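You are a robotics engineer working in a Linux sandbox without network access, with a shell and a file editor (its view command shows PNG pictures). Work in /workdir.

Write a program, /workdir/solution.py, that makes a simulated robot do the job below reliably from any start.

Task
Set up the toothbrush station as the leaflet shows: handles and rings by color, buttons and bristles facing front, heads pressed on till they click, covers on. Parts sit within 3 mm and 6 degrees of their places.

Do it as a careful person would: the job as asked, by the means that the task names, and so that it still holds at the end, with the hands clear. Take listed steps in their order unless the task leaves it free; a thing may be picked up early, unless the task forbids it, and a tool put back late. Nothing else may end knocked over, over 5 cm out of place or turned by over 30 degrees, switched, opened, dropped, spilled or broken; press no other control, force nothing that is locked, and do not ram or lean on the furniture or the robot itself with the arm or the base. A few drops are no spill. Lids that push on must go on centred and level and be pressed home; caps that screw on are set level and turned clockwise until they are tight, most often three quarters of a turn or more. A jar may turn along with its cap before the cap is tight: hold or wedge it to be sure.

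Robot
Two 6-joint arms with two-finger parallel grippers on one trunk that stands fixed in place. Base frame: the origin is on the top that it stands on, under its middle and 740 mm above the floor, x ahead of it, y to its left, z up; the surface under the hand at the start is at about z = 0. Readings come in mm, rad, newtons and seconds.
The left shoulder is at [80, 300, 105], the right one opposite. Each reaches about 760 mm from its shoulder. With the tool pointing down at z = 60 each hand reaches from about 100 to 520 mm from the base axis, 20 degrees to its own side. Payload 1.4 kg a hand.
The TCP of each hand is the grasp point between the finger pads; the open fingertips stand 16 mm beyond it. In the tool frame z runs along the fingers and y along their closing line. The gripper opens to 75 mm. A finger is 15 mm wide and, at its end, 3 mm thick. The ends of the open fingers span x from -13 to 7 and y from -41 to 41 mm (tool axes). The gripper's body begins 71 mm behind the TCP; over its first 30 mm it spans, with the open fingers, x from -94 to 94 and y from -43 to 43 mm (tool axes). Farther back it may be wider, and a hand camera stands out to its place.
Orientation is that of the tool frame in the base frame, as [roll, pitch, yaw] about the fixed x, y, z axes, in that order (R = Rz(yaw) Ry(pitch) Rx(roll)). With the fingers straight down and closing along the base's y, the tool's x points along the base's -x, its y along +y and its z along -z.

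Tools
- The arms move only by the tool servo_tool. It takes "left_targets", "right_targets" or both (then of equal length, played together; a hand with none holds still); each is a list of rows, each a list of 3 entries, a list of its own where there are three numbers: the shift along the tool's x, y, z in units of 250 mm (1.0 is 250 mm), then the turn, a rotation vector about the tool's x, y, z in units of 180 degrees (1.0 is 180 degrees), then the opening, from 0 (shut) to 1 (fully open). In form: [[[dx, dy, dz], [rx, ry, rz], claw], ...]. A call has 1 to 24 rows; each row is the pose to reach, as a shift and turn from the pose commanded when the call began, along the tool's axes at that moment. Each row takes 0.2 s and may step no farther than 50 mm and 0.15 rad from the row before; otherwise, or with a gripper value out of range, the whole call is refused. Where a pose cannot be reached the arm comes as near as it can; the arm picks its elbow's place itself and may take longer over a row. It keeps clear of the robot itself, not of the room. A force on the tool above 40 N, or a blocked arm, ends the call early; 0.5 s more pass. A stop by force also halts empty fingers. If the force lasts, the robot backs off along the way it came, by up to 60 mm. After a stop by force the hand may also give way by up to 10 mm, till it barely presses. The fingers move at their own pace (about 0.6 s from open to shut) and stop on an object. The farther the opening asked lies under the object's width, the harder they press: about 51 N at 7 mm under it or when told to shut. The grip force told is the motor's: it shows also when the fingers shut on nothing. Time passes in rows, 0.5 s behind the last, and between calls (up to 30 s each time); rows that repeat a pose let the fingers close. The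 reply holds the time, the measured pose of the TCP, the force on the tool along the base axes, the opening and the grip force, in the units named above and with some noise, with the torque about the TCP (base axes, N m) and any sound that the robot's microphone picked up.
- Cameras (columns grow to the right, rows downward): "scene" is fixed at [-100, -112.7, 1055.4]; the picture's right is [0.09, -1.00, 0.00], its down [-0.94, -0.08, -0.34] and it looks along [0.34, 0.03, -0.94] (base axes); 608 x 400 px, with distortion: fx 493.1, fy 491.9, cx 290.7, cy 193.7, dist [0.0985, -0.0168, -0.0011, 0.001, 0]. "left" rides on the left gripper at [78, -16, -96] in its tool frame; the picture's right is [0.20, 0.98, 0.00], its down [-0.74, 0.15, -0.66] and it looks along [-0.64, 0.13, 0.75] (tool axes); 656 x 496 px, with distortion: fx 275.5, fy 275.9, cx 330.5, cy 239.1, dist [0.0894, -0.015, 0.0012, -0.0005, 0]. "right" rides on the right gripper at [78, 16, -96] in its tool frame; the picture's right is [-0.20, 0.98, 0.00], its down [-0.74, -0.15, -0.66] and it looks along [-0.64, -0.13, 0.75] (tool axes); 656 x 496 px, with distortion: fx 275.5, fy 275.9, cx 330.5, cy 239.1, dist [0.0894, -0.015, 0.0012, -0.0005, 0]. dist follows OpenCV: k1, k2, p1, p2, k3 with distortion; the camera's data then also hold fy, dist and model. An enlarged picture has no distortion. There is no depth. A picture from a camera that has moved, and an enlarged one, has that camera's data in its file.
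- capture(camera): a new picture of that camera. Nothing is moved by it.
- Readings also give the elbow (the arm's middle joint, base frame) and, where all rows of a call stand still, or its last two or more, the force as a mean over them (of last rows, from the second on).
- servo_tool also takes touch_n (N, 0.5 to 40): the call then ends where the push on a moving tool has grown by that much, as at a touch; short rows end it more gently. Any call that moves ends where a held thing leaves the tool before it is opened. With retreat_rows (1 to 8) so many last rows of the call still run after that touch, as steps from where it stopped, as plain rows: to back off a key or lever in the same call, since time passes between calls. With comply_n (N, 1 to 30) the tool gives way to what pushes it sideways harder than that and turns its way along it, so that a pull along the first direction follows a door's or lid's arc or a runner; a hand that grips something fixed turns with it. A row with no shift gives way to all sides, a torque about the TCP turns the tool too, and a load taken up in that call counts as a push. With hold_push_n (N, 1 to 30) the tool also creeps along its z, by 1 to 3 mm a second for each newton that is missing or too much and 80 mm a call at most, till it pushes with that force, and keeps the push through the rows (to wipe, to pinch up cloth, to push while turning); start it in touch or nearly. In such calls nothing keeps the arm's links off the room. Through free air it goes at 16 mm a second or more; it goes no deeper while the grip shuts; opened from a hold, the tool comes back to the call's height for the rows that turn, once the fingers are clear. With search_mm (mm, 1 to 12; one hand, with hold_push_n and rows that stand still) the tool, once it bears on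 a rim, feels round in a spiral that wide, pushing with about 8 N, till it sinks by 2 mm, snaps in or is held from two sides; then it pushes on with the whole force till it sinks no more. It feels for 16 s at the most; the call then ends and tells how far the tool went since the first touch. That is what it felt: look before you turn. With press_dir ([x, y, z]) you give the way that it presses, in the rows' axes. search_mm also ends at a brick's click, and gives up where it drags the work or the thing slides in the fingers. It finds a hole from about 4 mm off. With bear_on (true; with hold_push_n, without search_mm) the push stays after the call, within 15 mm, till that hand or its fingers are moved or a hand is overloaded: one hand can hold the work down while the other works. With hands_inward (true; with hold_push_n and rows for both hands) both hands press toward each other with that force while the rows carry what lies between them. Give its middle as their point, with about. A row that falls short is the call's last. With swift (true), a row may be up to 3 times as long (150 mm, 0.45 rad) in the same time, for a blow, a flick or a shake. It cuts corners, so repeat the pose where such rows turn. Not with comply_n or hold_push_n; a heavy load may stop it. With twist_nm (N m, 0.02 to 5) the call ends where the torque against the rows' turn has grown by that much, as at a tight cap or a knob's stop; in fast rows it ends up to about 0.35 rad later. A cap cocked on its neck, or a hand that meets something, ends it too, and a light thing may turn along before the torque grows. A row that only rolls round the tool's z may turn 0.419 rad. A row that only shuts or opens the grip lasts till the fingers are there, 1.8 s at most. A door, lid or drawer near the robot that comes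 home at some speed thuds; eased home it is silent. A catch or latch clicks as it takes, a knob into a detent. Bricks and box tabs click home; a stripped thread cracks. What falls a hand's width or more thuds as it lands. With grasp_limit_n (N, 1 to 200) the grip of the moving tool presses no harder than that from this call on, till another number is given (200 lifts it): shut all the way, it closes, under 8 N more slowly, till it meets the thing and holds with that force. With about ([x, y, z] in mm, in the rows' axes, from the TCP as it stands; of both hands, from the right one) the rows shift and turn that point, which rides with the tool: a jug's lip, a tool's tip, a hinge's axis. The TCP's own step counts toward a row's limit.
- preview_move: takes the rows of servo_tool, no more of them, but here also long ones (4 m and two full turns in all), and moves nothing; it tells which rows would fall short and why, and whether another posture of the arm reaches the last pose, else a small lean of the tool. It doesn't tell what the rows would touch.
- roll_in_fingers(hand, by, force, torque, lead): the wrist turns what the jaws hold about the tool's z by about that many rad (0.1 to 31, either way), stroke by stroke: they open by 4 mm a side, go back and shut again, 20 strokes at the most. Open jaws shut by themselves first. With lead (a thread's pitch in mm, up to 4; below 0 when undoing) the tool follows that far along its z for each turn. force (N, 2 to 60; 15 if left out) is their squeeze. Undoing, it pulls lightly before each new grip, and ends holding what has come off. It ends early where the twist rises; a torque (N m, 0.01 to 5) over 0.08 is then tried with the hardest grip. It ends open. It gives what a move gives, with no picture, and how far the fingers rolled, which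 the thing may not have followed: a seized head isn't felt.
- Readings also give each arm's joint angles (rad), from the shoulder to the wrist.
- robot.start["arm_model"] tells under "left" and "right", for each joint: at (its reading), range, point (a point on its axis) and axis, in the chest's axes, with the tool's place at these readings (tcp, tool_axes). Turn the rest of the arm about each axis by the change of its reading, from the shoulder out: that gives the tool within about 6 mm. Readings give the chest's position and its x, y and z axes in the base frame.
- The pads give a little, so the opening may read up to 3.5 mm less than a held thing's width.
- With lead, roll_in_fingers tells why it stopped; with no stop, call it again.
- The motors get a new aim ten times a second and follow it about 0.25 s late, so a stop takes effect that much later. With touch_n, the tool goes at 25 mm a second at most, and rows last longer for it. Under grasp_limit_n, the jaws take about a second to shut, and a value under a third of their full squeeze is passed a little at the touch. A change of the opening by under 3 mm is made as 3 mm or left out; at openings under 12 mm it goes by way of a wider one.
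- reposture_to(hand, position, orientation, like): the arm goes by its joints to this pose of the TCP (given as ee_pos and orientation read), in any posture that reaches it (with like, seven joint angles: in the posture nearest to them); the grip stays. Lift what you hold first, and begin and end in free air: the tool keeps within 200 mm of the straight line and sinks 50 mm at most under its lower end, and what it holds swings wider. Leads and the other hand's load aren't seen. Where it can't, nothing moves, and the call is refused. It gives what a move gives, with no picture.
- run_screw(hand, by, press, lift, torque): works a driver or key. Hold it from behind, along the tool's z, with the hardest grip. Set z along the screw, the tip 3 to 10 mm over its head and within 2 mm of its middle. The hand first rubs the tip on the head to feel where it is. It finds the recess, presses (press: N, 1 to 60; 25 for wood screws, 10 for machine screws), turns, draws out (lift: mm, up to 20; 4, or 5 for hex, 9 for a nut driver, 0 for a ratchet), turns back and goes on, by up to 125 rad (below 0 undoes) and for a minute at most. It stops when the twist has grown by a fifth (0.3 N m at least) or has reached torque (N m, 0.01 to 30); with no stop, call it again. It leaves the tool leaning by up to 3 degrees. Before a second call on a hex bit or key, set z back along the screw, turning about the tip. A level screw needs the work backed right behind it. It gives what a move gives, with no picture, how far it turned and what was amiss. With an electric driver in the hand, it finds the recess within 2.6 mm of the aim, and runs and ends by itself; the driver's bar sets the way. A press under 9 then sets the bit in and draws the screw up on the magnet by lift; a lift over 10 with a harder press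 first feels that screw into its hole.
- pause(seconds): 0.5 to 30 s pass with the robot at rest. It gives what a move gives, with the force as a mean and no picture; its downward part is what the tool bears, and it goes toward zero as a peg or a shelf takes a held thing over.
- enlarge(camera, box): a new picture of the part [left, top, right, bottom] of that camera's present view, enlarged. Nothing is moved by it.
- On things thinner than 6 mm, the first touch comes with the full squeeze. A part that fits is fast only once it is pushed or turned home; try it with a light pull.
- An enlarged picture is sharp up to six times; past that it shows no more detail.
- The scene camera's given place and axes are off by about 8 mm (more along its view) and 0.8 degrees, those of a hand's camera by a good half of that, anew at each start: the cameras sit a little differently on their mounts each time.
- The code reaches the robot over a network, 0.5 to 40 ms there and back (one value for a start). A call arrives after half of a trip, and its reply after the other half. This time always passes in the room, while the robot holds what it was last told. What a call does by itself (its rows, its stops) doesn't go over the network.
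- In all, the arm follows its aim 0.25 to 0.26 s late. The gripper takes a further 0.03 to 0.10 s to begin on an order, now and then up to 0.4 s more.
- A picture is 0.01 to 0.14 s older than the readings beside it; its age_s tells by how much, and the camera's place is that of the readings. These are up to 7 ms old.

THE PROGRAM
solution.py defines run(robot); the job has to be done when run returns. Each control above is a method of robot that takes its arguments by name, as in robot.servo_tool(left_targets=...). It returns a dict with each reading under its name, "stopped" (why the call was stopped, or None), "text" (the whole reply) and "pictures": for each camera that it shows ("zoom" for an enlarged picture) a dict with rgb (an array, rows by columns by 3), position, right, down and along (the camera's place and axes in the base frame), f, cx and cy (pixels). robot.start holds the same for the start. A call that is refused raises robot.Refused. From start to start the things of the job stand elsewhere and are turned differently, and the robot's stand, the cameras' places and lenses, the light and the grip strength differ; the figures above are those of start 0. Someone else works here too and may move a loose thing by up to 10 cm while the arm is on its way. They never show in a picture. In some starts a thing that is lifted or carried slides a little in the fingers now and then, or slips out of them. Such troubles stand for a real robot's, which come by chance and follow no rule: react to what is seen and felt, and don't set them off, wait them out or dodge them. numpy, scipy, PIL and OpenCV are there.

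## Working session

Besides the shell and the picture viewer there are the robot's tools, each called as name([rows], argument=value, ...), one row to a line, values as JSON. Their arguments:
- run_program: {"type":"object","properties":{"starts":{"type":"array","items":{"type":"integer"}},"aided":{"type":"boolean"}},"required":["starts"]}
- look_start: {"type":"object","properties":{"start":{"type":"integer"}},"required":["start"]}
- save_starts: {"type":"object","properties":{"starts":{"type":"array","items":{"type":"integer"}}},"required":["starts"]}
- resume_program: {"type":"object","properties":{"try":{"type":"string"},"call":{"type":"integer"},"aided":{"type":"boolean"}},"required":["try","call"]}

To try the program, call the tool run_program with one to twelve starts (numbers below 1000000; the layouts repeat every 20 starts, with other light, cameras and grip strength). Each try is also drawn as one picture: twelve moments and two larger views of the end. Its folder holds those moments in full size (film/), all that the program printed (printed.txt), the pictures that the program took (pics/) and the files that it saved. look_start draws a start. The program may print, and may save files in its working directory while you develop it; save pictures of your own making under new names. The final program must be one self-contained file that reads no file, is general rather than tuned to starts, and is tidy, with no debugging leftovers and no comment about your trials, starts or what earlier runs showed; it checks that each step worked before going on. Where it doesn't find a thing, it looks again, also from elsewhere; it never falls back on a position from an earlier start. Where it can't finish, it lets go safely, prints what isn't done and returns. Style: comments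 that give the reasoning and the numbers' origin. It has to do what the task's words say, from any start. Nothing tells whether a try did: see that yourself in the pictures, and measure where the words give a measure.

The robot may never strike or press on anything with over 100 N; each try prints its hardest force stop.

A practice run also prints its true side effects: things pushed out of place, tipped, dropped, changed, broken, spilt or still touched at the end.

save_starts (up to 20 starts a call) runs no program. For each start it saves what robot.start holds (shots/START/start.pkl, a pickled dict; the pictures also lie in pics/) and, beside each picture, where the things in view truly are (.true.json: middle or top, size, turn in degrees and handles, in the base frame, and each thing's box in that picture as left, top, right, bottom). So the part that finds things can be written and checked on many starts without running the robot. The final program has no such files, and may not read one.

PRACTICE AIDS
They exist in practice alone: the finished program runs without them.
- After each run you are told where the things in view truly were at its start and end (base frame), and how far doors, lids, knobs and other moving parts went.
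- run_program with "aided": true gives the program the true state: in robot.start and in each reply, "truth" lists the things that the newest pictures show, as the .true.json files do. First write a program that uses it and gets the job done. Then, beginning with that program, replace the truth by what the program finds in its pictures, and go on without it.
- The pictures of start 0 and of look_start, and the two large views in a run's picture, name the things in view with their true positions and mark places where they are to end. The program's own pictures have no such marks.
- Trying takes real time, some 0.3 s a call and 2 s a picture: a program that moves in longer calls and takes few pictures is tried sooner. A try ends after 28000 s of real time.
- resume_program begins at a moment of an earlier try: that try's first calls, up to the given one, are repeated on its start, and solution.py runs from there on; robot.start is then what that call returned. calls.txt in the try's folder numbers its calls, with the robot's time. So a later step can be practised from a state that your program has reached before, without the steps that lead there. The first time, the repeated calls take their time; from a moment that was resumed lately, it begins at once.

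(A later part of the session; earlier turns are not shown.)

```bash
cd /workdir; cat src/c_tparts.py src/d_arm.py src/e_space.py
```

```text
# ----------------------------------------------------------------------------------------------
# The parts: how each kind is recognised, gripped and fitted
# ----------------------------------------------------------------------------------------------
Grip = collections.namedtuple("Grip", "cost pose width")  # the hand's pose is given in the part's frame
Blob = collections.namedtuple("Blob", "diameter heights hole ahead capped", defaults=(0.0, 0.0, False))


def facing_front(corners):
    """Turns corners that were made along z so that they stand out of a part's front."""
    return corners[:, [0, 2, 1]] * [1, -1, 1]


class Part(Thing):
    period = 15  # the yaw after which it looks the same; round parts are tried in steps this wide
    blob = None  # the round patch of paint by which it is first picked out
    tips = None  # how far the fingertips stay short of its axis, and above its foot
    widths = None  # its width between the fingers, for each direction from which they may come
    tilt = 30  # the hand's tilt that suits it best
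    squeeze = 200  # N: no limit
    entries = None  # the heights over its seat at which it has to find its way onto or into something
    slack = 0.9  # mm that it may be off centre at the last entry
    pushes = (5,)  # N: the forces with which it is seated, one after the other
    snaps = False
    level = 4.5  # degrees that it may lean on its place
    spare = 8.0  # mm by which the fingers open to let it go

    def __init__(self, name, paint, pieces, carrier, seat):
        """seat is its place in the frame of the thing that is to carry it."""
        super().__init__(pieces, None)
        self.name, self.paint, self.carrier, self.seat = name, paint, carrier, seat
        self.seated, self.lost = False, True
        self.least_width = min(self.widths.values())

    @property
    def place(self):
        return self.carrier.pose @ self.seat

    @property
    def round(self):
        return self.period < 90

    def alike(self, where):
        """The poses that can't be told from this one."""
        return [where @ upright((0, 0, 0), yaw) for yaw in range(0, 360, self.period)]

    def grips(self):
        return self.grips_at((0, 0), self.widths)

    def grips_at(self, centre, widths, cost=0.0, least_tilt=-26):
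        grips = []
        for (turn, width), tilt in itertools.product(widths.items(), range(least_tilt, 47, 4)):
            # Leaning back, as near the arm's own foot, the far corner of the 12 mm wide tips is the lowest.
            short, height = self.tips + max(-np.sin(np.radians(tilt)), 0) * np.array([10, 12])
            tips = hand_pose([*centre, height] - short * heading(90 + turn), 90 + turn, tilt)
            grips.append(Grip(cost + abs(tilt - self.tilt) / 30 + abs(turn) / 90, tips @ pose(-FINGERTIP), width))
        return grips

    def view(self, height):
        """Points, in the frame of its place, round what has to be seen when its foot is so high."""
        return cube(height * UP, np.array([self.blob.diameter / 2 + 9] * 2 + [22]))

    def guesses(self, picture, around, reach):
        """For each patch of its paint in a picture, the poses that it may have there."""
        diameter, heights, hole, ahead, capped = self.blob
        turns = sorted(range(30 - self.period // 2, self.period // 2 + 1, 30), key=abs)[:7] if not self.round else [0]
        spots = picture.spots(self.paint, diameter, np.add(heights, TRAY_FLOOR), around, reach, hole, capped)
        for _, place in spots[:12]:
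            toward = np.degrees(np.arctan2(*(place - picture.eye)[1::-1])) - 90
            yield [upright(place + TRAY_FLOOR * UP, toward + turn) @ pose(-ahead * FRONT) for turn in turns]

    def lift(self, grip):
        """The rise that takes the fingertips 10 mm over its top, and a held part over the collars."""
        return max(45.0, self.height + 10 - carry(grip.pose, FINGERTIP)[2])


class Handle(Part):
    period, blob, tips, entries = 360, Blob(25.9, (20, 112)), (-2, 63), (24,)
    widths = dict.fromkeys((0, -20, 20, -45, 45, -135, 135, 180), 25.9)

    def __init__(self, colour, station):
        pieces = [Piece(lathe((0, 23), (1.7, 25.9), (103, 25.9), (112.7, 21.3)), colour),
                  Piece(facing_front(lathe((12.2, 10.4), (13.8, 10.4), at=(0, 83), count=24)), "white"),  # button
                  Piece(lathe((112.7, 9.1), (121.8, 9.1), count=24), "white"),  # neck
                  Piece(lathe((121.8, 5.7), (138.3, 5.7), (140, 2), count=24), "white")]  # shaft
        super().__init__(colour + " handle", colour, pieces, station, pose(SOCKETS[colour] - 24 * UP))


class Ring(Part):
    """It passes the shaft's tip, then the neck, and rests on the handle's shoulder."""
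    blob, tips, widths = Blob(21.5, (0, 8.9), 10.4), (3, 1.2), {0: 21.5}
    entries, slack = (27.3, 9.1), 0.7

    def __init__(self, handle):
        pieces = [Piece(lathe((0, 19.5), (1, 21.5), (8.15, 21.5), (8.9, 20)), handle.paint),
                  Piece(circle(5.2, 8.9), handle.paint, UP, hole=True)]
        super().__init__(handle.paint + " ring", handle.paint, pieces, handle, pose(112.7 * UP))


class Head(Part):
    """The fingers take its flat plate, and their tips bear on its cone when it is pressed."""
    period, blob, tips, tilt = 360, Blob(10, (46, 64), ahead=6), (0, 25), 34
    widths, entries, pushes, snaps = {0: 11.4, 180: 11.4}, (18.2,), (8, 14, 19, 24, 29, 34), True

    def __init__(self, handle):
        plate = np.vstack([slab((11.4, 4.4), (45.2, 64.9), 1.4, (0, 0.5)), slab((8.5, 1.5), (43.8, 66.3), 0.1, (0, 0.5))])
        pieces = [Piece(lathe((0, 14.1), (18.3, 14.1), (31.2, 7.2), count=24), "white"),
                  Piece(lathe((31.2, 7.2), (43.8, 6.2), count=24), "white"), Piece(plate, "white")]
        # 6 rows of 3 tufts, blue and white in turn.
        pieces += [Piece(facing_front(lathe((1.7, 2.95), (10.8, 2.95), at=(3.22 * column, 62.9 - 3.25 * row), count=12)),
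                         "tuft" if (row + column) % 2 else None)
                   for row in range(6) for column in (-1, 0, 1)]
        super().__init__("head of the %s brush" % handle.paint, "sky", pieces, handle, pose(121.8 * UP))


class Cover(Part):
    period, blob, tips, tilt = 180, Blob(24, (0, 30)), (2, 10), 34
    widths, entries, pushes = {0: 20, 90: 23}, (26.5,), (6,)

    def __init__(self, head):
        body = np.vstack([slab((20, 23), (0, 27.5), 4.6), slab((18.5, 21.5), (29.25,), 3.9), slab((15, 18), (30,), 2.6)])
        super().__init__(head.name.replace("head", "cover"), "sky", [Piece(body, "dull sky")], head, pose([0, -3.5, 39.8]))


class Insert(Part):
    """Its sides can't be gripped so near the brushes: the fingers go into two pockets and take the
    wall between them."""
    period, blob, tips, tilt = 360, Blob(58.7, (0, 16)), (2.7, 7), 34
    widths, entries, slack = {0: 21.6, 180: 21.6}, (5,), 0.7
    level = 1.3  # caught on the 5 mm high fence, it leans by 1.6 degrees or more
    POCKETS = {"tumbler": (-56.0, 49.3), "toothpaste": (5.0, 29.6), "floss": (59.5, 39.7)}  # x, diameter

    def __init__(self, station):
        pieces = [Piece(slab((174.6, 58.7), (0, 16), 4.7), "teal")]
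        pieces += [Piece(circle(diameter / 2, 16, (x, 0)), "teal", UP, hole=True) for x, diameter in self.POCKETS.values()]
        super().__init__("drip insert", "teal", pieces, station, pose([0, -29.6, 12]))

    def grips(self):
        return self.grips_at((-20.6, 0), self.widths, least_tilt=14) + self.grips_at((0, 0), {90: 58.7, -90: 58.7}, 1.2)

    def view(self, height):
        return cube(np.array([0, 28, 16]), np.array([110, 60, 14]))

    def guesses(self, picture, around, reach):
        for place, axis, length, width in picture.patches(self.paint, TRAY_FLOOR + 12, around, reach + 90):
            if 150 < length < 210 and 45 < width < 90:
                yield [upright(place + TRAY_FLOOR * UP, axis + turn) for turn in (0, 180)]


class Sundry(Part):
    """What stands in the insert. These are hollow or soft, and get a light grip."""
    entries, squeeze, tilt, spare = (11.5,), 14, 34, 6.0

    def __init__(self, name, paint, pieces, insert):
        super().__init__(name, paint, pieces, insert, pose([Insert.POCKETS[name][0], 0, 4.5]))


class Tumbler(Sundry):
    blob, tips, widths = Blob(47, (0, 72)), (0, 42), {0: 47.8}

    def __init__(self, insert):
        super().__init__("tumbler", "purple", [Piece(lathe((0, 43.5), (1.3, 46), (71.4, 48), (72.1, 46.6)), "purple"),
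                                               Piece(circle(20.6, 72.1), "purple", UP, hole=True)], insert)


class Paste(Sundry):
    """It stands on its cap, and flattens from there to its crimp."""
    period, blob, tips, widths = 180, Blob(27.3, (0, 20.7), capped=True), (0, 58), {0: 38.5}

    def __init__(self, insert):
        def section(height):
            share = (height - 20.7) / 65.3
            return circle(0.5, height) * [26.9 + 12.1 * share, 26.9 - 21.2 * share, 1]

        pieces = [Piece(lathe((0, 25.3), (1, 27.3), (20.7, 27.3)), "red")]
        pieces += [Piece(np.vstack([section(low), section(high)]), paint)
                   for low, high, paint in ((20.7, 41.9, "white"), (41.9, 52.6, "red"), (52.6, 86, "white"))]
        super().__init__("toothpaste", "red", pieces, insert)


class Floss(Sundry):
    blob, tips, widths, tilt = Blob(37.1, (0, 25.2), capped=True), (4, 24), {0: 38}, 38

    def __init__(self, insert):
        lid = lathe((25.2, 37), (25.7, 38), (31.7, 38), (33.3, 36.6), (34, 33.3))
        super().__init__("floss", "yellow", [Piece(lathe((0, 35.6), (0.8, 37.1), (25.2, 37.1)), "yellow"),
                                             Piece(lid, "white")], insert)


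# ----------------------------------------------------------------------------------------------
# Moving an arm and looking with its camera
# ----------------------------------------------------------------------------------------------
def camera_pose(shot):
    axes = np.array([shot["right"], shot["down"], shot["along"]]).T
    return pose(shot["position"], Rotation.from_matrix(axes).as_matrix())


class Arm:
    """One arm, driven by poses of where its tool truly is.

    Four things part a command from the true pose. Friction: a joint stops once its command leads
    it by less than a dead band, so each joint is commanded that much ahead. Play: a link that
    gravity doesn't load trails its motor. Encoder offsets: they are measured with the hand's
    camera and added to the readings. What is left, up to 12 mm, changes with the posture: a
    correction for it is found from the things in view, and holds till the arm travels on.
    """
    # Dead bands (rad) backward and forward: command minus reading at the end of slow ramps.
    DEAD_BAND = np.array([[-11, -27, -19, -24, -20, -17], [11, 20, 17, 19, 21, 15]]) / 1000
    # A joint breaks loose in steps of 2 to 8 mrad, so it is left alone within half of one.
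    LEAST_STEP = np.array([1.3, 1.8, 2.0, 3.0, 3.5, 5.0]) / 1000
    # The scatter (rad) of the places at which the joints stick again.
    SCATTER = np.array([2.5, 2, 2, 2.5, 2.5, 4]) / 1000
    # In a fine move, 1 mm sideways counts as much as 2.5 mm of height or 2 degrees.
    WEIGHTS = np.array([1, 1, 0.4, 29, 29, 29])
    # Half the play (rad), seen by the camera when a motor turns back.
    PLAY = np.array([3.3, 0, 0, 0, 1.5, 0]) / 1000
    # N m per rad: torque over lead, measured by pressing the fingers on the station.
    STIFFNESS = np.array([80.0, 80, 80, 10, 10, 10])
    correction = np.eye(4)
    posted = False  # whether its camera watches the other hand's work
    lead = np.zeros(6)  # the part of the joints' commands that exerts a force
    snapped = False  # whether a snap has been heard
    load = hold = None  # the part in the fingers, and its pose in the tool's frame

    def __init__(self, robot, side):
        self.robot, self.side = robot, side
        self.chain = Chain(robot.start["arm_model"][side], np.array(robot.start["chest position"]))
        self.band = self.DEAD_BAND.copy()
        self.offsets = np.zeros(6)
        self.shunned = []  # poses at which a grasp has failed
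        self.claw = 1.0
        self.white = np.ones(3)
        self.q = self.chain.home
        self.read(robot.start)
        self.command = self.reading
        self.lens = Picture(robot.start["pictures"][side], None)
        self.given_mount = inverse(self.chain.forward(self.motors)) @ camera_pose(robot.start["pictures"][side])
        self.mount = self.finger_mount = self.given_mount

    def read(self, reply):
        self.reply = reply
        self.reading = pose(reply[self.side + "_ee_pos"],
                            Rotation.from_euler("xyz", reply[self.side + "_orientation"]).as_matrix())
        # The joints read in steps of 1.5 mrad; the tool's position, good to 0.1 mm, refines them.
        q = np.array(reply[self.side + "_joint angles"])[Chain.MOVING]
        T, points, axes = self.chain.links(q)
        J = np.cross(axes, T[:3, 3] - points).T
        self.motors = q + J.T @ np.linalg.solve(J @ J.T + 200 ** 2 * np.eye(3), self.reading[:3, 3] - T[:3, 3])
        self.q = np.clip(self.q, self.motors - self.PLAY, self.motors + self.PLAY)
        self.opening = reply[self.side + "_opening"]
        self.force = np.array(reply[self.side + "_wrist_force"])

    def links(self, q):
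        """The tool's true pose at these motor angles, and a point and the axis of each joint."""
        tool, points, axes = self.chain.links(q + self.offsets)
        return self.correction @ tool, carry(self.correction, points), axes

    @property
    def tool(self):
        return self.links(self.q)[0]

    def joints_for(self, T, near=None):
        """The motor angles that truly put the tool at T, and their margin to the joints' ends."""
        q, margin = self.chain.solve(inverse(self.correction) @ T, None if near is None else near + self.offsets)
        q = q - self.offsets
        if margin > -1:
            margin = min((q - self.chain.limits[:, 0]).min(), (self.chain.limits[:, 1] - q).min())
        return q, margin

    def send(self, commands, **options):
        """Plays commanded poses as the rows of one call."""
        back = inverse(self.command)
        rows = [[list((back @ T)[:3, 3] / 250), list(rotvec((back @ T)[:3, :3]) / np.pi), self.claw]
                for T in commands]
        reply = self.robot.servo_tool(**{self.side + "_targets": rows}, **options)
        self.read(reply)
        self.posted = False
        self.snapped |= "heard: snap" in reply["text"]
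        # After a stop the robot takes the measured pose as its command.
        self.command = self.reading if reply["stopped"] else commands[-1]
        if "out of reach" in reply["text"]:
            # A row that falls short leaves the command at some pose on the way: set it anew.
            self.command = self.reading
            with contextlib.suppress(self.robot.Refused):
                self.read(self.robot.reposture_to(hand=self.side, position=reply[self.side + "_ee_pos"],
< truncated lines 287-326 >
...e(moving, np.where((q - last) * way > 0, run, 0) + q - last, run)
            way = np.sign(run)
            aim = np.where(moving, q + np.where(way > 0, self.band[1], self.band[0]), aim)
            last = np.where(moving, q, last)
            aims.append(aim + pushing)
        stopped = self.drive(aims, **options)
        if not stopped:
            self.lead = lead
            self.q = np.where(np.abs(run) > 0.015, self.motors - way * self.PLAY, self.q)
            if force is None:
                self.learn(way, last)
        return stopped

    def learn(self, way, wanted):
        """Corrects the dead bands of the joints that went one way (+1, -1) toward wanted angles."""
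        for side, used in enumerate((way < 0, way > 0)):
            learnt = self.band[side] + 0.55 * np.clip(wanted - self.q, -0.012, 0.012)
            learnt = np.clip(learnt, self.DEAD_BAND[side] - 0.025, self.DEAD_BAND[side] + 0.025)
            self.band[side] = np.where(used, learnt, self.band[side])

    def lead_for(self, q, force, point):
        """How far the joints' commands have to lead for a point of the tool to exert a force."""
        tool, points, axes = self.links(q)
        return np.cross(axes, carry(tool, point) - points) @ force / 1000 / self.STIFFNESS

    def move(self, *goals, step=35.0, opening=None, **options):
        """Straight lines through the goals, step mm a row. Returns why it stopped, or None."""
        if opening is not None:
            self.claw = float(np.clip(opening / 75, 0, 1))
        path, before, q = [], self.tool, self.q
        for goal in goals:
            distance, angle = gap(before, goal)
            rows = int(max(distance / step, angle / min(0.12, step / 150))) + 1
            for i in range(rows):
                q, margin = self.joints_for(blend(before, goal, (i + 1) / rows), q)
                if margin < -0.05:
                    raise Trouble("the %s arm can't reach %s" % (self.side, goal[:3, 3].round()))
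                path.append(q)
            before = goal
        return self.follow(path, **options)

    def run_through(self, waypoints, pace=0.11):
        """Straight lines in joint space, pace rad a row and slower at the end."""
        path = []
        for a, b in zip(waypoints, waypoints[1:]):
            path += list(np.linspace(a, b, int(np.abs(b - a).max() / pace) + 2)[1:])
        before = path[-2] if len(path) > 1 else waypoints[0]
        return self.follow(path[:-1] + [before + share * (path[-1] - before) for share in (0.6, 0.9, 1.0)])

    def miss(self, goal, point):
        """The weighted shift of a point (tool frame) and turn that would take the tool to the goal."""
        tool = self.tool
        return np.r_[carry(goal, point) - carry(tool, point), rotvec(goal[:3, :3] @ tool[:3, :3].T)] * self.WEIGHTS

    def nudge(self, goal, point=(0, 0, 0), learn=True):
        """A fine move of a few mm.

        Each joint that is stirred adds its scatter, so only the set of joints with the least expected
        error moves. The commands end in the middle of the dead bands, where nothing creeps."""
        tool, points, axes = self.links(self.q)
        J = (np.hstack([np.cross(axes, carry(tool, point) - points), axes]) * self.WEIGHTS).T
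        miss = self.miss(goal, point)
        steps = [np.linalg.lstsq(J * used, miss, rcond=1e-6)[0] * used
                 for used in map(np.array, itertools.product((0, 1), repeat=6))]
        step = min(steps[1:], key=lambda x: ((miss - J @ x) ** 2).sum() + ((J * self.SCATTER * (x != 0)) ** 2).sum())
        start, rest = np.where(step == 0, self.motors, self.q), self.band.mean(0)
        lead = np.select([step < 0, step > 0], self.band, rest)
        shares = np.linspace(0, 1, int(np.linalg.norm(miss[:3] / self.WEIGHTS[:3]) / 4) + 2)[1:]
        self.drive([start + share * step + lead for share in [*shares, 1, 1]] + [start + step + rest], hold=0)
        if learn:
            self.learn(np.sign(step), start + step)

    def settle(self, goal, point=(0, 0, 0), within=0.65, tries=3):
        """Moves till the readings put a point of the tool within so many mm of its goal."""
        if np.linalg.norm(carry(goal, point) - carry(self.tool, point)) > 8 or gap(goal, self.tool)[1] > 0.05:
            self.move(goal, step=8)
        for _ in range(tries):
            if np.linalg.norm(self.miss(goal, point)) > within:
                self.nudge(goal, point)

    def press(self, goal, force, point):
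        """Pushes straight down with a point of the tool, as if that stood at the goal.

        A command that simply lay below the point would bend the soft wrist and make the hand skid."""
        q = self.joints_for(goal, self.q)[0]
        lead = self.lead_for(q, -force * UP, point)
        rows = int(np.abs(lead - self.lead).max() / 0.04) + 2
        self.drive([q + self.band.mean(0) + pushing for pushing in np.linspace(self.lead, lead, rows + 1)[1:]])
        self.lead = lead

    def relax(self):
        """Stops pushing, without moving."""
        self.drive([self.motors + self.band.mean(0)])

    def grip(self, opening, **options):
        """Moves only the fingers."""
        self.claw = float(np.clip(opening / 75, 0, 1))
        if opening:
            self.load = None
        self.send([self.command], **options)

    def look(self, around=None):
        """A picture from the hand's camera, enlarged to just show the points if there are any."""
        tool = self.tool
        if around is None:
            shot = self.robot.capture(camera=self.side)["pictures"][self.side]
        else:
            size = self.lens.size
            pixels = np.clip(self.lens.pixels(carry(inverse(tool @ self.mount), around)), 0, size)
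            low, high = pixels.min(0), pixels.max(0)
            half = size / 2 * np.clip(((high - low) / size).max(), 1 / 6, 1)
            middle = np.clip((low + high) / 2, half, size - half)
            box = [int(v) for v in np.r_[middle - half, middle + half]]
            shot = self.robot.enlarge(camera=self.side, box=box)["pictures"]["zoom"]
        return Picture(shot, tool @ self.mount, fingers_at(tool, self.opening), self.white)

    def correct(self, picture):
        """Takes over where a fit has put the picture that it has just taken."""
        self.correction = picture.pose @ inverse(self.tool @ self.mount) @ self.correction
        if self.load is not None:
            self.load.pose = self.tool @ self.hold


# ----------------------------------------------------------------------------------------------
# Keeping clear
# ----------------------------------------------------------------------------------------------
def skin(pieces, spacing=13.0):
    """Points spread over the surfaces of convex pieces."""
    points = []
    for piece in pieces:
        if piece.planes is not None:
            for a, b, c in piece.corners[ConvexHull(piece.corners).simplices]:
                n = int(max(np.linalg.norm(edge) for edge in (b - a, c - a, c - b)) / spacing) + 1
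                points += [a + (i * (b - a) + j * (c - a)) / n for i in range(n + 1) for j in range(n + 1 - i)]
    # One point to a cell, the outermost.
    points = np.array(points)
    points = points[np.argsort(-np.linalg.norm(points - points.mean(0), axis=1))]
    return points[np.unique(np.floor(points / spacing), axis=0, return_index=True)[1]]


FINGER_SKIN = {side: np.vstack([skin(FINGERS[side][:1], 6), skin(FINGERS[side][1:])]) for side in (-1, 1)}
PALM_SKIN = {side: np.vstack([skin(PALM, 18), skin([CAMERAS[side]])]) for side in CAMERAS}


def off_axis(points, height):
    """How far points are from the z axis between 0 and a height."""
    return np.linalg.norm(points - np.clip(points, 0, [0, 0, height]), axis=-1)


def beam(a, b, radius):
    """A piece that wraps a link from a to b."""
    ball = radius * np.vstack([np.eye(3), -np.eye(3), 0.58 * (2 * slab((1, 1), (-0.5, 0.5))[::4])]) * 1.1
    return Piece(np.vstack([a + ball, b + ball]))


Choice = collections.namedtuple("Choice", "mark poses note")


class Space:
    """Measures how far an arm, with what it holds, stays from a set of things."""
    ENOUGH = 25.0  # mm: more than this isn't told apart

    def __init__(self, arm, things, held=None):
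        """held is a thing whose pose is given in the tool's frame."""
        self.arm = arm
        self.solids = [(inverse(thing.pose), piece) for thing in things for piece in thing.pieces
                       if piece.planes is not None]
        self.middles = np.array([carry(inverse(back), piece.middle) for back, piece in self.solids])
        self.radii = np.array([piece.radius for _, piece in self.solids])
        self.load = np.zeros((0, 3)) if held is None else carry(held.pose, skin(held.pieces, 9))

    def gap_to(self, points, radius=0.0):
        least = self.ENOUGH
        near = np.linalg.norm(points[:, None] - self.middles, axis=2) < self.radii + self.ENOUGH + radius
        for i in np.flatnonzero(near.any(0)):
            back, piece = self.solids[i]
            depth = carry(back, points[near[:, i]]) @ piece.planes[:, :3].T + piece.planes[:, 3]
            least = min(least, depth.max(1).min() - radius)
        return least

    def clearance(self, q, opening):
        """The least gap (mm) at these motor angles."""
        tool, joints, _ = self.arm.links(q)
        local = np.vstack([FINGER_SKIN[side] + [0, side * opening / 2, 0] for side in (-1, 1)]
                          + [PALM_SKIN[self.arm.side]])
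        points = carry(tool, np.vstack([local, self.load]))
        links = np.vstack([np.linspace(joints[2], joints[3], 6), joints[4:]])
        camera = carry(tool, CAMERAS[self.arm.side].middle)
        return min(self.gap_to(points), self.gap_to(links, 42), self.own_gap(q) + 4, camera[2] - 40,
                   points[:, 2].min() + 12)

    def own_gap(self, q):
        """How far the hand stays from where the robot stops it to spare its own shoulder and foot plate.

        The limits are fitted to what preview_move tells, and widened by the 8 mm that commands lead."""
        chain = self.arm.chain
        camera, palm = carry(chain.forward(q), [CAMERAS[self.arm.side].middle, [-36, 0, -39]]) - chain.base
        return min(off_axis(camera, 95) - 83, off_axis(palm, 110) - 140,
                   np.linalg.norm(camera - np.clip(camera, [-25, -100, 0], [45, 100, 35])) - 41)

    def sight_line(self, T, point):
        return np.linspace(point, carry(T, self.arm.mount[:3, 3]), 14)[1:]

    def shouldered(self, T, point):
        """From 0 to 1: how nearly the arm's shoulder, 56 mm in radius, hides a point from the camera at a pose."""
        return np.clip((80 - off_axis(self.sight_line(T, point) - self.arm.chain.base, 120).min()) / 24, 0, 1)

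    def blindness(self, T, point):
        """From 0 to 1.5: how much the things or the shoulder hide a point from the camera at a pose."""
        return np.clip(1 - self.gap_to(self.sight_line(T, point)) / 10, 1.5 * self.shouldered(T, point) ** 2, 1.5)

    def comfortable(self, T):
        """Motor angles for T, and a mark from 0 (at a limit) to 1; negative if it is out of reach."""
        q, margin = self.arm.joints_for(T)
        # Commands lead by 0.03 rad, and with the elbow under 0.6 rad from straight the arm jitters.
        return q, min(1.0, (margin - 0.05) / 0.15, (q[2] - 0.6) / 0.3)

    def best(self, options, opening, least=4.0):
        """Of (cost, poses) or (cost, poses, note) options, the one whose poses are the easiest to reach
        and the clearest, or None if none keeps least mm clear."""
        winner, top = None, -np.inf
        for cost, poses, *note in sorted(options, key=lambda option: option[0]):
            if 2 - cost <= top:
                break
            comfort, clear = 1.0, 18.0
            for T in poses:
                q, mark = self.comfortable(T)
                comfort = min(comfort, mark)
                clear = min(clear, self.clearance(q, opening)) if mark > 0 else 0
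                if clear < least or comfort + clear / 18 - cost <= top:
                    break
            else:
                top = comfort + clear / 18 - cost
                winner = Choice(top, poses, note[0] if note else None)
        return winner

    def ways_out(self, q):
        """Motor angles with the hand higher than at q, leaning or drawn in where it has to be."""
        T = self.arm.links(q)[0]
        azimuth, tilt = attitude_of(T)
        inward = unit((self.arm.chain.base - T[:3, 3]) * [1, 1, 0])
        ways = []
        for lift in (45, 100, 160, 220):
            for pull, lean in ((0, 0), (0, 12), (40, 0), (40, 12), (80, 12), (80, 25), (130, 25), (-40, 25), (-60, 40)):
                point = T[:3, 3] + lift * UP + pull * inward
                q, mark = self.comfortable(hand_pose(point, azimuth, min(tilt + lean, 50)))
                if mark > 0 and point[2] < 340 and self.own_gap(q) > 0:
                    ways.append(q)
                    break
        return ways

    def hubs(self):
        """Motor angles with the hand high over the table, all round the arm's front."""
        poses = [hand_pose(self.arm.chain.base + reach * heading(azimuth) + height * UP, azimuth, tilt)
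                 for azimuth in range(-60, 91, 25) for reach, height, tilt in ((240, 210, 12), (300, 300, 45), (420, 260, 36))]
        return [q for q, mark in map(self.comfortable, poses) if mark > 0]

    def route(self, goal, opening):
        """Waypoints from where the arm stands to the motor angles goal, on straight lines in joint space, or None.

        It is the shortest way that keeps 15 mm clear, or else 9 or 4, but for its very ends."""
        nodes = np.array([self.arm.q, goal] + self.ways_out(self.arm.q) + self.ways_out(goal) + self.hubs())
        gaps = {}

        def clearance(q):
            return gaps[q.tobytes()] if q.tobytes() in gaps else gaps.setdefault(q.tobytes(), self.clearance(q, opening))

        def clear(a, b, wanted):
            line = np.linspace(a, b, int(np.abs(b - a).max() / 0.035) + 2)
            return all(clearance(q) >= min(wanted, *(clearance(end) - 2 + 15 * np.abs(q - end).max() for end in nodes[:2]))
                       for q in [*line[2::4], *line])

        for wanted in (15, 9, 4):
            lengths = np.abs(nodes[:, None] - nodes) @ [1, 1, 1, 1, 0.3, 0.3] + 0.05
            while True:
                before, way = dijkstra(lengths, indices=1, return_predecessors=True)[1], [0]
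                if before[0] < 0:
                    break
                while way[-1] != 1:
                    way.append(before[way[-1]])
                legs = [sorted(leg) for leg in zip(way, way[1:])]
                blocked = next((leg for leg in legs if not clear(*nodes[leg], wanted)), None)
                if blocked is None:
                    return list(nodes[way])
                lengths[blocked, blocked[::-1]] = np.inf
        return None
```

```bash
cd /workdir; sed -n 92,142p src/d_arm.py; cat src/f_calibrate.py src/g_bench.py
```

```text
        # After a stop the robot takes the measured pose as its command.
        self.command = self.reading if reply["stopped"] else commands[-1]
        if "out of reach" in reply["text"]:
            # A row that falls short leaves the command at some pose on the way: set it anew.
            self.command = self.reading
            with contextlib.suppress(self.robot.Refused):
                self.read(self.robot.reposture_to(hand=self.side, position=reply[self.side + "_ee_pos"],
                                                  orientation=reply[self.side + "_orientation"],
                                                  like=reply[self.side + "_joint angles"]))
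            return "out of reach"
        if self.load is not None:
            self.load.pose = self.tool @ self.hold
            if self.opening < self.load.least_width / 2:
                part, self.load = self.load, None
                raise Lost("the %s slipped out of the fingers" % part.name)
        return reply["stopped"]

    def drive(self, aims, hold=1, **options):
        """Commands a list of joint angles as they are. Returns why it stopped, or None."""
        commands, self.lead = [], np.zeros(6)
        for aim in aims:
            goal = self.chain.forward(np.clip(aim, self.chain.limits[:, 0] + 0.004, self.chain.limits[:, 1] - 0.004))
            before = commands[-1] if commands else self.command
            distance, angle = gap(before, goal)
            parts = int(max(distance / 48, angle / 0.145)) + 1
            commands += [blend(before, goal, (i + 1) / parts) for i in range(parts)]
        commands += commands[-1:] * hold
        for i in range(0, len(commands), 24):
            stopped = self.send(commands[i:i + 24], **options)
            if stopped:
                return stopped
        return None

    @property
    def aim(self):
        return self.chain.solve(self.command, self.q)[0]

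    def follow(self, path, force=None, point=FINGERTIP, **options):
        """Runs through a list of joint angles, each joint commanded ahead by its dead band.

        By the end, a point of the tool exerts the force (N, base axes). Without one the arm is in
        free air, and the dead bands, which change with posture and load, are learnt on the way."""
        aim, last, way, run, aims = self.aim - self.lead, self.q, np.zeros(6), np.zeros(6), []
        lead = np.zeros(6) if force is None else self.lead_for(path[-1], force, point)
        for q, pushing in zip(path, np.linspace(self.lead, lead, len(path) + 1)[1:]):
            moving = (np.abs(q - last) > self.LEAST_STEP) | ((q - last) * way > 0)
            run = np.where(moving, np.where((q - last) * way > 0, run, 0) + q - last, run)
            way = np.sign(run)
            aim = np.where(moving, q + np.where(way > 0, self.band[1], self.band[0]), aim)
            last = np.where(moving, q, last)
            aims.append(aim + pushing)


# ----------------------------------------------------------------------------------------------
# Calibration. The station's four printed rings are the target.
# ----------------------------------------------------------------------------------------------
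def find_station(picture):
    """The station's pose, from at least three of its rings in one picture, or None."""
    spots = {colour: picture.spots(colour + " print", 40, (BAR_TOP, BAR_TOP), (260, -110), 270, 29)[:3]
             for colour in COLOURS}
    guesses = []
    for i, j in itertools.combinations(range(4), 2):
        for (_, a), (_, b) in itertools.product(spots[COLOURS[i]], spots[COLOURS[j]]):
            pitch = (b - a) / (j - i)
            score = sum(max([s for s, place in spots[colour] if np.linalg.norm(place - a - (k - i) * pitch) < 9],
                            default=0) for k, colour in enumerate(COLOURS))
            if 50 < np.linalg.norm(pitch) < 80:
                guesses.append((score + 0.01 * (j - i), a + (1.5 - i) * pitch + BAR_TOP * UP, pitch))
    for _, middle, pitch in sorted(guesses, key=lambda guess: -guess[0])[:3]:
        # A wrong pitch tells that the camera is higher or lower than it was thought to be.
        middle = picture.eye + (middle - picture.eye) * 64 / np.linalg.norm(pitch)
        station = Thing(STATION, upright(middle, np.degrees(np.arctan2(pitch[1], pitch[0]))) @ pose(-ROW_MIDDLE))
        fit([(picture, station)], [Freedom(station, 15, 4, middle)], (7, 5, 3, 2, 1, 1))
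        if sum(picture.support(station, paints=[colour + " print"])[0] > 0.7 for colour in COLOURS) >= 3:
            return station.pose
    return None


def cast_of(picture, station):
    """The colour, scaled to 1, of the station's white top, or None where too little of it shows."""
    x, y = np.meshgrid([-122, -64, 0, 64, 122], np.linspace(18, 58, 9))
    points = carry(station, np.c_[x.ravel(), y.ravel(), np.full(x.size, BAR_TOP)])
    pixels = picture.project(points)
    colours = picture.sample(pixels)
    usable = picture.shows(pixels) & ~picture.hidden(points, []) & (colours.max(1) < 0.98) & (colours.min(1) > 0.25)
    return np.median(colours[usable] / colours[usable, 1:2], axis=0) if usable.sum() >= 6 else None


def fit_mount(arm, pictures):
    """Finds where the camera sits on the hand from the open fingers in its pictures."""
    fingers = fingers_at(np.eye(4), 75.0)
    views = [copy.copy(picture) for picture in pictures]
    for view in views:
        view.pose, view.hand = arm.given_mount, []
    fit([(view, finger) for view in views for finger in fingers], [Freedom(views, 8, 0.2)], (12, 8, 4, 2, 1, 1))
    if max(min(view.support(finger)[0] for finger in fingers) for view in views) < 0.7:
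        raise Trouble("the %s camera doesn't show its fingers" % arm.side)
    arm.mount = arm.finger_mount = views[0].pose


def fit_offsets(arms, sightings):
    """Finds the encoder offsets that make all sightings of the station agree.

    A sighting is (arm, motor angles, the station's pose seen from the camera, the number of the
    place at which the station stood). Returns the station's pose at the last place."""
    places = sorted({place for *_, place in sightings})
    first = {place: arm.chain.forward(q + arm.offsets) @ arm.mount @ seen for arm, q, seen, place in sightings}
    # Offsets are 1 to 3 degrees. The fingers fix the camera but for a small turn about their tips.
    spread = np.r_[np.radians([2.5] * 6 + [0.6] * 3), [0.5] * 3]

    def unpack(x):
        for arm, part in zip(arms, x[:24].reshape(2, 12) * spread):
            arm.offsets = part[:6]
            arm.mount = pose(FINGERTIP + part[9:], rot(part[6:9])) @ pose(-FINGERTIP) @ arm.finger_mount
        return {place: upright([first[place][0, 3] + dx, first[place][1, 3] + dy, 0], yaw_of(first[place]) + turn)
                for place, (dx, dy, turn) in zip(places, x[24:].reshape(-1, 3))}

    def misfit(x):
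        stations, misses = unpack(x), [x[:24]]
        for arm, q, seen, place in sightings:
            T = arm.chain.forward(q + arm.offsets) @ arm.mount @ seen
            # Play in the gears leaves about 1.5 mm and 0.5 degrees unexplained.
            misses += [(carry(T, ROW_MIDDLE) - carry(stations[place], ROW_MIDDLE)) / 1.5,
                       np.degrees(cv2.Rodrigues(T[:3, :3] @ stations[place][:3, :3].T)[0].ravel()) / 0.5]
        return np.concatenate(misses)

    result = least_squares(misfit, np.zeros(24 + 3 * len(places)), loss="soft_l1", f_scale=2.0, max_nfev=30)
    return unpack(result.x)[places[-1]], result.fun[24:].reshape(-1, 6)


# ----------------------------------------------------------------------------------------------
# The bench: both arms, what is known of the things, and the moves that all steps share
# ----------------------------------------------------------------------------------------------
PARKS = {"left": hand_pose([290, 270, 220], -5, 20), "right": hand_pose([270, -370, 190], -20, 15)}
SUNDRIES_GROUND = np.array([285.0, -470.0, 0.0])  # the right half of the table, within the right arm's reach


class Bench:
    def __init__(self, robot):
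        self.left, self.right = self.arms = [Arm(robot, side) for side in ("left", "right")]
        self.sightings, self.station_moves = [], 0
        self.station, self.tray = Thing(STATION, None), Thing(TRAY, None)
        self.handles = [Handle(colour, self.station) for colour in COLOURS]
        self.rings = [Ring(handle) for handle in self.handles]
        self.heads = [Head(handle) for handle in self.handles]
        self.covers = [Cover(head) for head in self.heads]
        insert = Insert(self.station)
        self.sundries = [insert, Tumbler(insert), Paste(insert), Floss(insert)]
        self.steps = [self.handles, self.rings, self.heads, self.covers] + [[part] for part in self.sundries]
        self.parts = sum(self.steps, [])  # in the leaflet's order
        # Zones stand in for things until they have been found, and for the leaflet's easel.
        self.zones = {
            "trunk": Thing([Piece(lathe((0, 100), (45, 100), count=12)), Piece(lathe((0, 50), (900, 50), count=12))],
                           np.eye(4)),
            "leaflet": zone((400, 600), (-750, -140), 300, 0.58),
            "leaflet's end": zone((445, 600), (-140, -100), 300, 0.58),
            "brushes": zone((330, 430), (-20, 420), 146),
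            "sundries": zone((190, 370), (-660, -290), 92),
            "station": zone((120, 440), (-350, 400), 72),
        }

    @property
    def things(self):
        """What has been found."""
        return [thing for thing in [self.station, self.tray] + self.parts if thing.pose is not None]

    def stack(self, part):
        """The seated parts of the brush to which a part belongs, or of the insert."""
        def root(member):
            return member if member.carrier is self.station else root(member.carrier)
        return [other for other in self.parts if other.seated and other is not part and root(other) is root(part)]

    def touching(self, part):
        """A part and the things that the fingers come too near for a clearance check when they seat it."""
        return [part] + ([part.carrier] if part in self.sundries else self.stack(part))

    def other(self, arm):
        return self.right if arm is self.left else self.left

    def nearer(self, point):
        """The arm that serves a place: the row of brushes parts their grounds."""
        return self.right if point[1] < carry(self.station.pose, ROW_MIDDLE)[1] - 20 else self.left

    def on_tray(self, point):
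        x, y, _ = carry(inverse(self.tray.pose), point)
        return abs(x) < 123 and -211 < y < 35

    def home_of(self, part):
        """The middle of the ground on which to begin looking for a part that hasn't been seen yet."""
        return SUNDRIES_GROUND if part in self.sundries else carry(self.tray.pose, [0, -100, 0])

    def make_way(self, arm):
        """Parks the other arm if it is on this arm's ground."""
        other = self.other(arm)
        if self.nearer(other.tool[:3, 3] - 30 * heading(-90 if arm is self.right else 90)) is arm:
            self.park(other)

    def space(self, arm, ignoring=(), extra=(), alone=False):
        """The arm's surroundings, the other arm among them unless that is yet to make way."""
        other = self.other(arm)
        things = self.things + list(self.zones.values()) + list(extra)
        things.append(Thing([Piece(lathe((0, 100), (140, 100), count=12))], pose(other.chain.base)))
        if not alone:
            tool, joints, _ = other.links(other.q)
            things += fingers_at(tool, other.opening) + [Thing(PALM + [CAMERAS[other.side]], tool)]
            things.append(Thing([beam(joints[i], joints[i + 1], 42) for i in range(1, 5)], np.eye(4)))
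        load = None if arm.load is None or arm.load in ignoring else Thing(arm.load.pieces, arm.hold)
        return Space(arm, [thing for thing in things if thing not in [arm.load, *ignoring]], load)

    def travel(self, arm, goal, opening=None, yielding=False):
        """Takes the hand to a pose on a clear way. The other arm yields if there is none."""
        arm.correction = np.eye(4)
        q, mark = self.space(arm).comfortable(goal)
        if mark < -1:
            raise Trouble("the %s arm can't reach %s" % (arm.side, goal[:3, 3].round()))
        widest = max(arm.opening, opening or 0)
        route = self.space(arm).route(q, widest)
        if route is None and not yielding:
            self.park(self.other(arm), yielding=True)
            route = self.space(arm).route(q, widest)
        if route is None:
            raise Trouble("the %s arm finds no clear way" % arm.side)
        if opening is not None:
            arm.claw = min(1.0, opening / 75)
        stopped = arm.run_through(route)
        if stopped:
            raise Trouble("the %s arm was stopped on its way: %s" % (arm.side, stopped))

    def park(self, arm, yielding=False):
        if gap(arm.tool, PARKS[arm.side])[0] > 20:
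            self.travel(arm, PARKS[arm.side], yielding=yielding)

    def radial(self, arm, point):
        offset = point - arm.chain.base
        return np.degrees(np.arctan2(offset[1], offset[0]))

    def view(self, arm, point, distance, azimuth=None, tilt=20):
        """Points the open hand at a point from about that distance and attitude; False if it can't."""
        azimuth = self.radial(arm, point) if azimuth is None else azimuth
        space, options = self.space(arm), []
        for turn, lean, more in itertools.product((0, -15, 15, -35, 35, -65, 65), (0, 8, -8, 16, -16, 25, -25),
                                                  (0, -25, 30, 70, -50)):
            T = hand_pose(point, azimuth + turn, tilt + lean) @ pose([10, 0, -distance - more])
            options.append((abs(turn) / 50 + abs(lean) / 25 + abs(more) / 60 + 2 * space.shouldered(T, point), [T]))
        choice = space.best(options, 75, least=12)
        if choice:
            self.travel(arm, choice.poses[0], 75)
        return choice is not None

    # ------------------------------------------------------------------------------------------
    def sight_station(self, arm, picture):
        """Looks for the station in a picture and adds it to the calibration. True if it was there."""
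        where = find_station(picture)
        if where is None:
            return False
        if self.station.pose is not None:
            # Before it is calibrated an arm may misplace the station by 25 mm, later by a third of that.
            tolerance = 10 if sum(seen[0] is arm for seen in self.sightings) >= 4 else 25
            ends = [SOCKETS["blue"], SOCKETS["orange"]]
            if np.linalg.norm((carry(where, ends) - carry(self.station.pose, ends))[:, :2], axis=1).max() > tolerance:
                self.station_moves += 1
        self.sightings.append((arm, arm.q, inverse(picture.pose) @ where, self.station_moves))
        where = fit_offsets(self.arms, self.sightings)[0]
        for part in self.parts:
            if part.seated:
                part.pose = where @ inverse(self.station.pose) @ part.pose
        self.station.pose = where
        return True

    def calibrate(self, arm, attitudes):
        """Views the station with these (distance, azimuth from the shoulder's, tilt) in turn."""
        seen = 0
        for distance, turn, tilt in attitudes:
            middle = carry(self.station.pose, ROW_MIDDLE)
            if self.view(arm, middle, distance, self.radial(arm, middle) + turn, tilt):
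                seen += self.sight_station(arm, arm.look())
        return seen

    def wake(self, arm, places):
        """Raises the hand, finds its camera's mount and colour cast, and looks for the station."""
        start = arm.tool
        inward = unit((arm.chain.base - start[:3, 3]) * [1, 1, 0])
        # The left fingers start beside the handles, so up comes first; the right ones, near the leaflet.
        arm.move(hand_pose(start[:3, 3] + 75 * UP + (30 if arm is self.right else 0) * inward, 0, 18), step=20)
        pictures = [Picture(arm.robot.start["pictures"][arm.side], None)]
        for place in places:
            if self.view(arm, np.array([*place, BAR_TOP]), 170, tilt=15):
                pictures.append(arm.look())
                fit_mount(arm, pictures)
                pictures[-1].pose = arm.tool @ arm.mount
                where = find_station(pictures[-1])
                if where is not None:
                    cast = cast_of(pictures[-1], where)
                    arm.white = arm.white if cast is None else cast
                    return self.sight_station(arm, pictures[-1])
        return False

    def locate_station(self, arm):
        """Finds the station anew, starting where it was last seen."""
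        middle = carry(self.station.pose, ROW_MIDDLE)
        for shift, turn in (((0, 0), 0), ((0, 0), 30), ((0, -80), -25), ((70, 30), 0), ((-70, 30), 0)):
            point = middle + [*shift, 0]
            if self.view(arm, point, 150, self.radial(arm, point) + turn) and self.sight_station(arm, arm.look()):
                return
        raise Trouble("the station can't be found")
```

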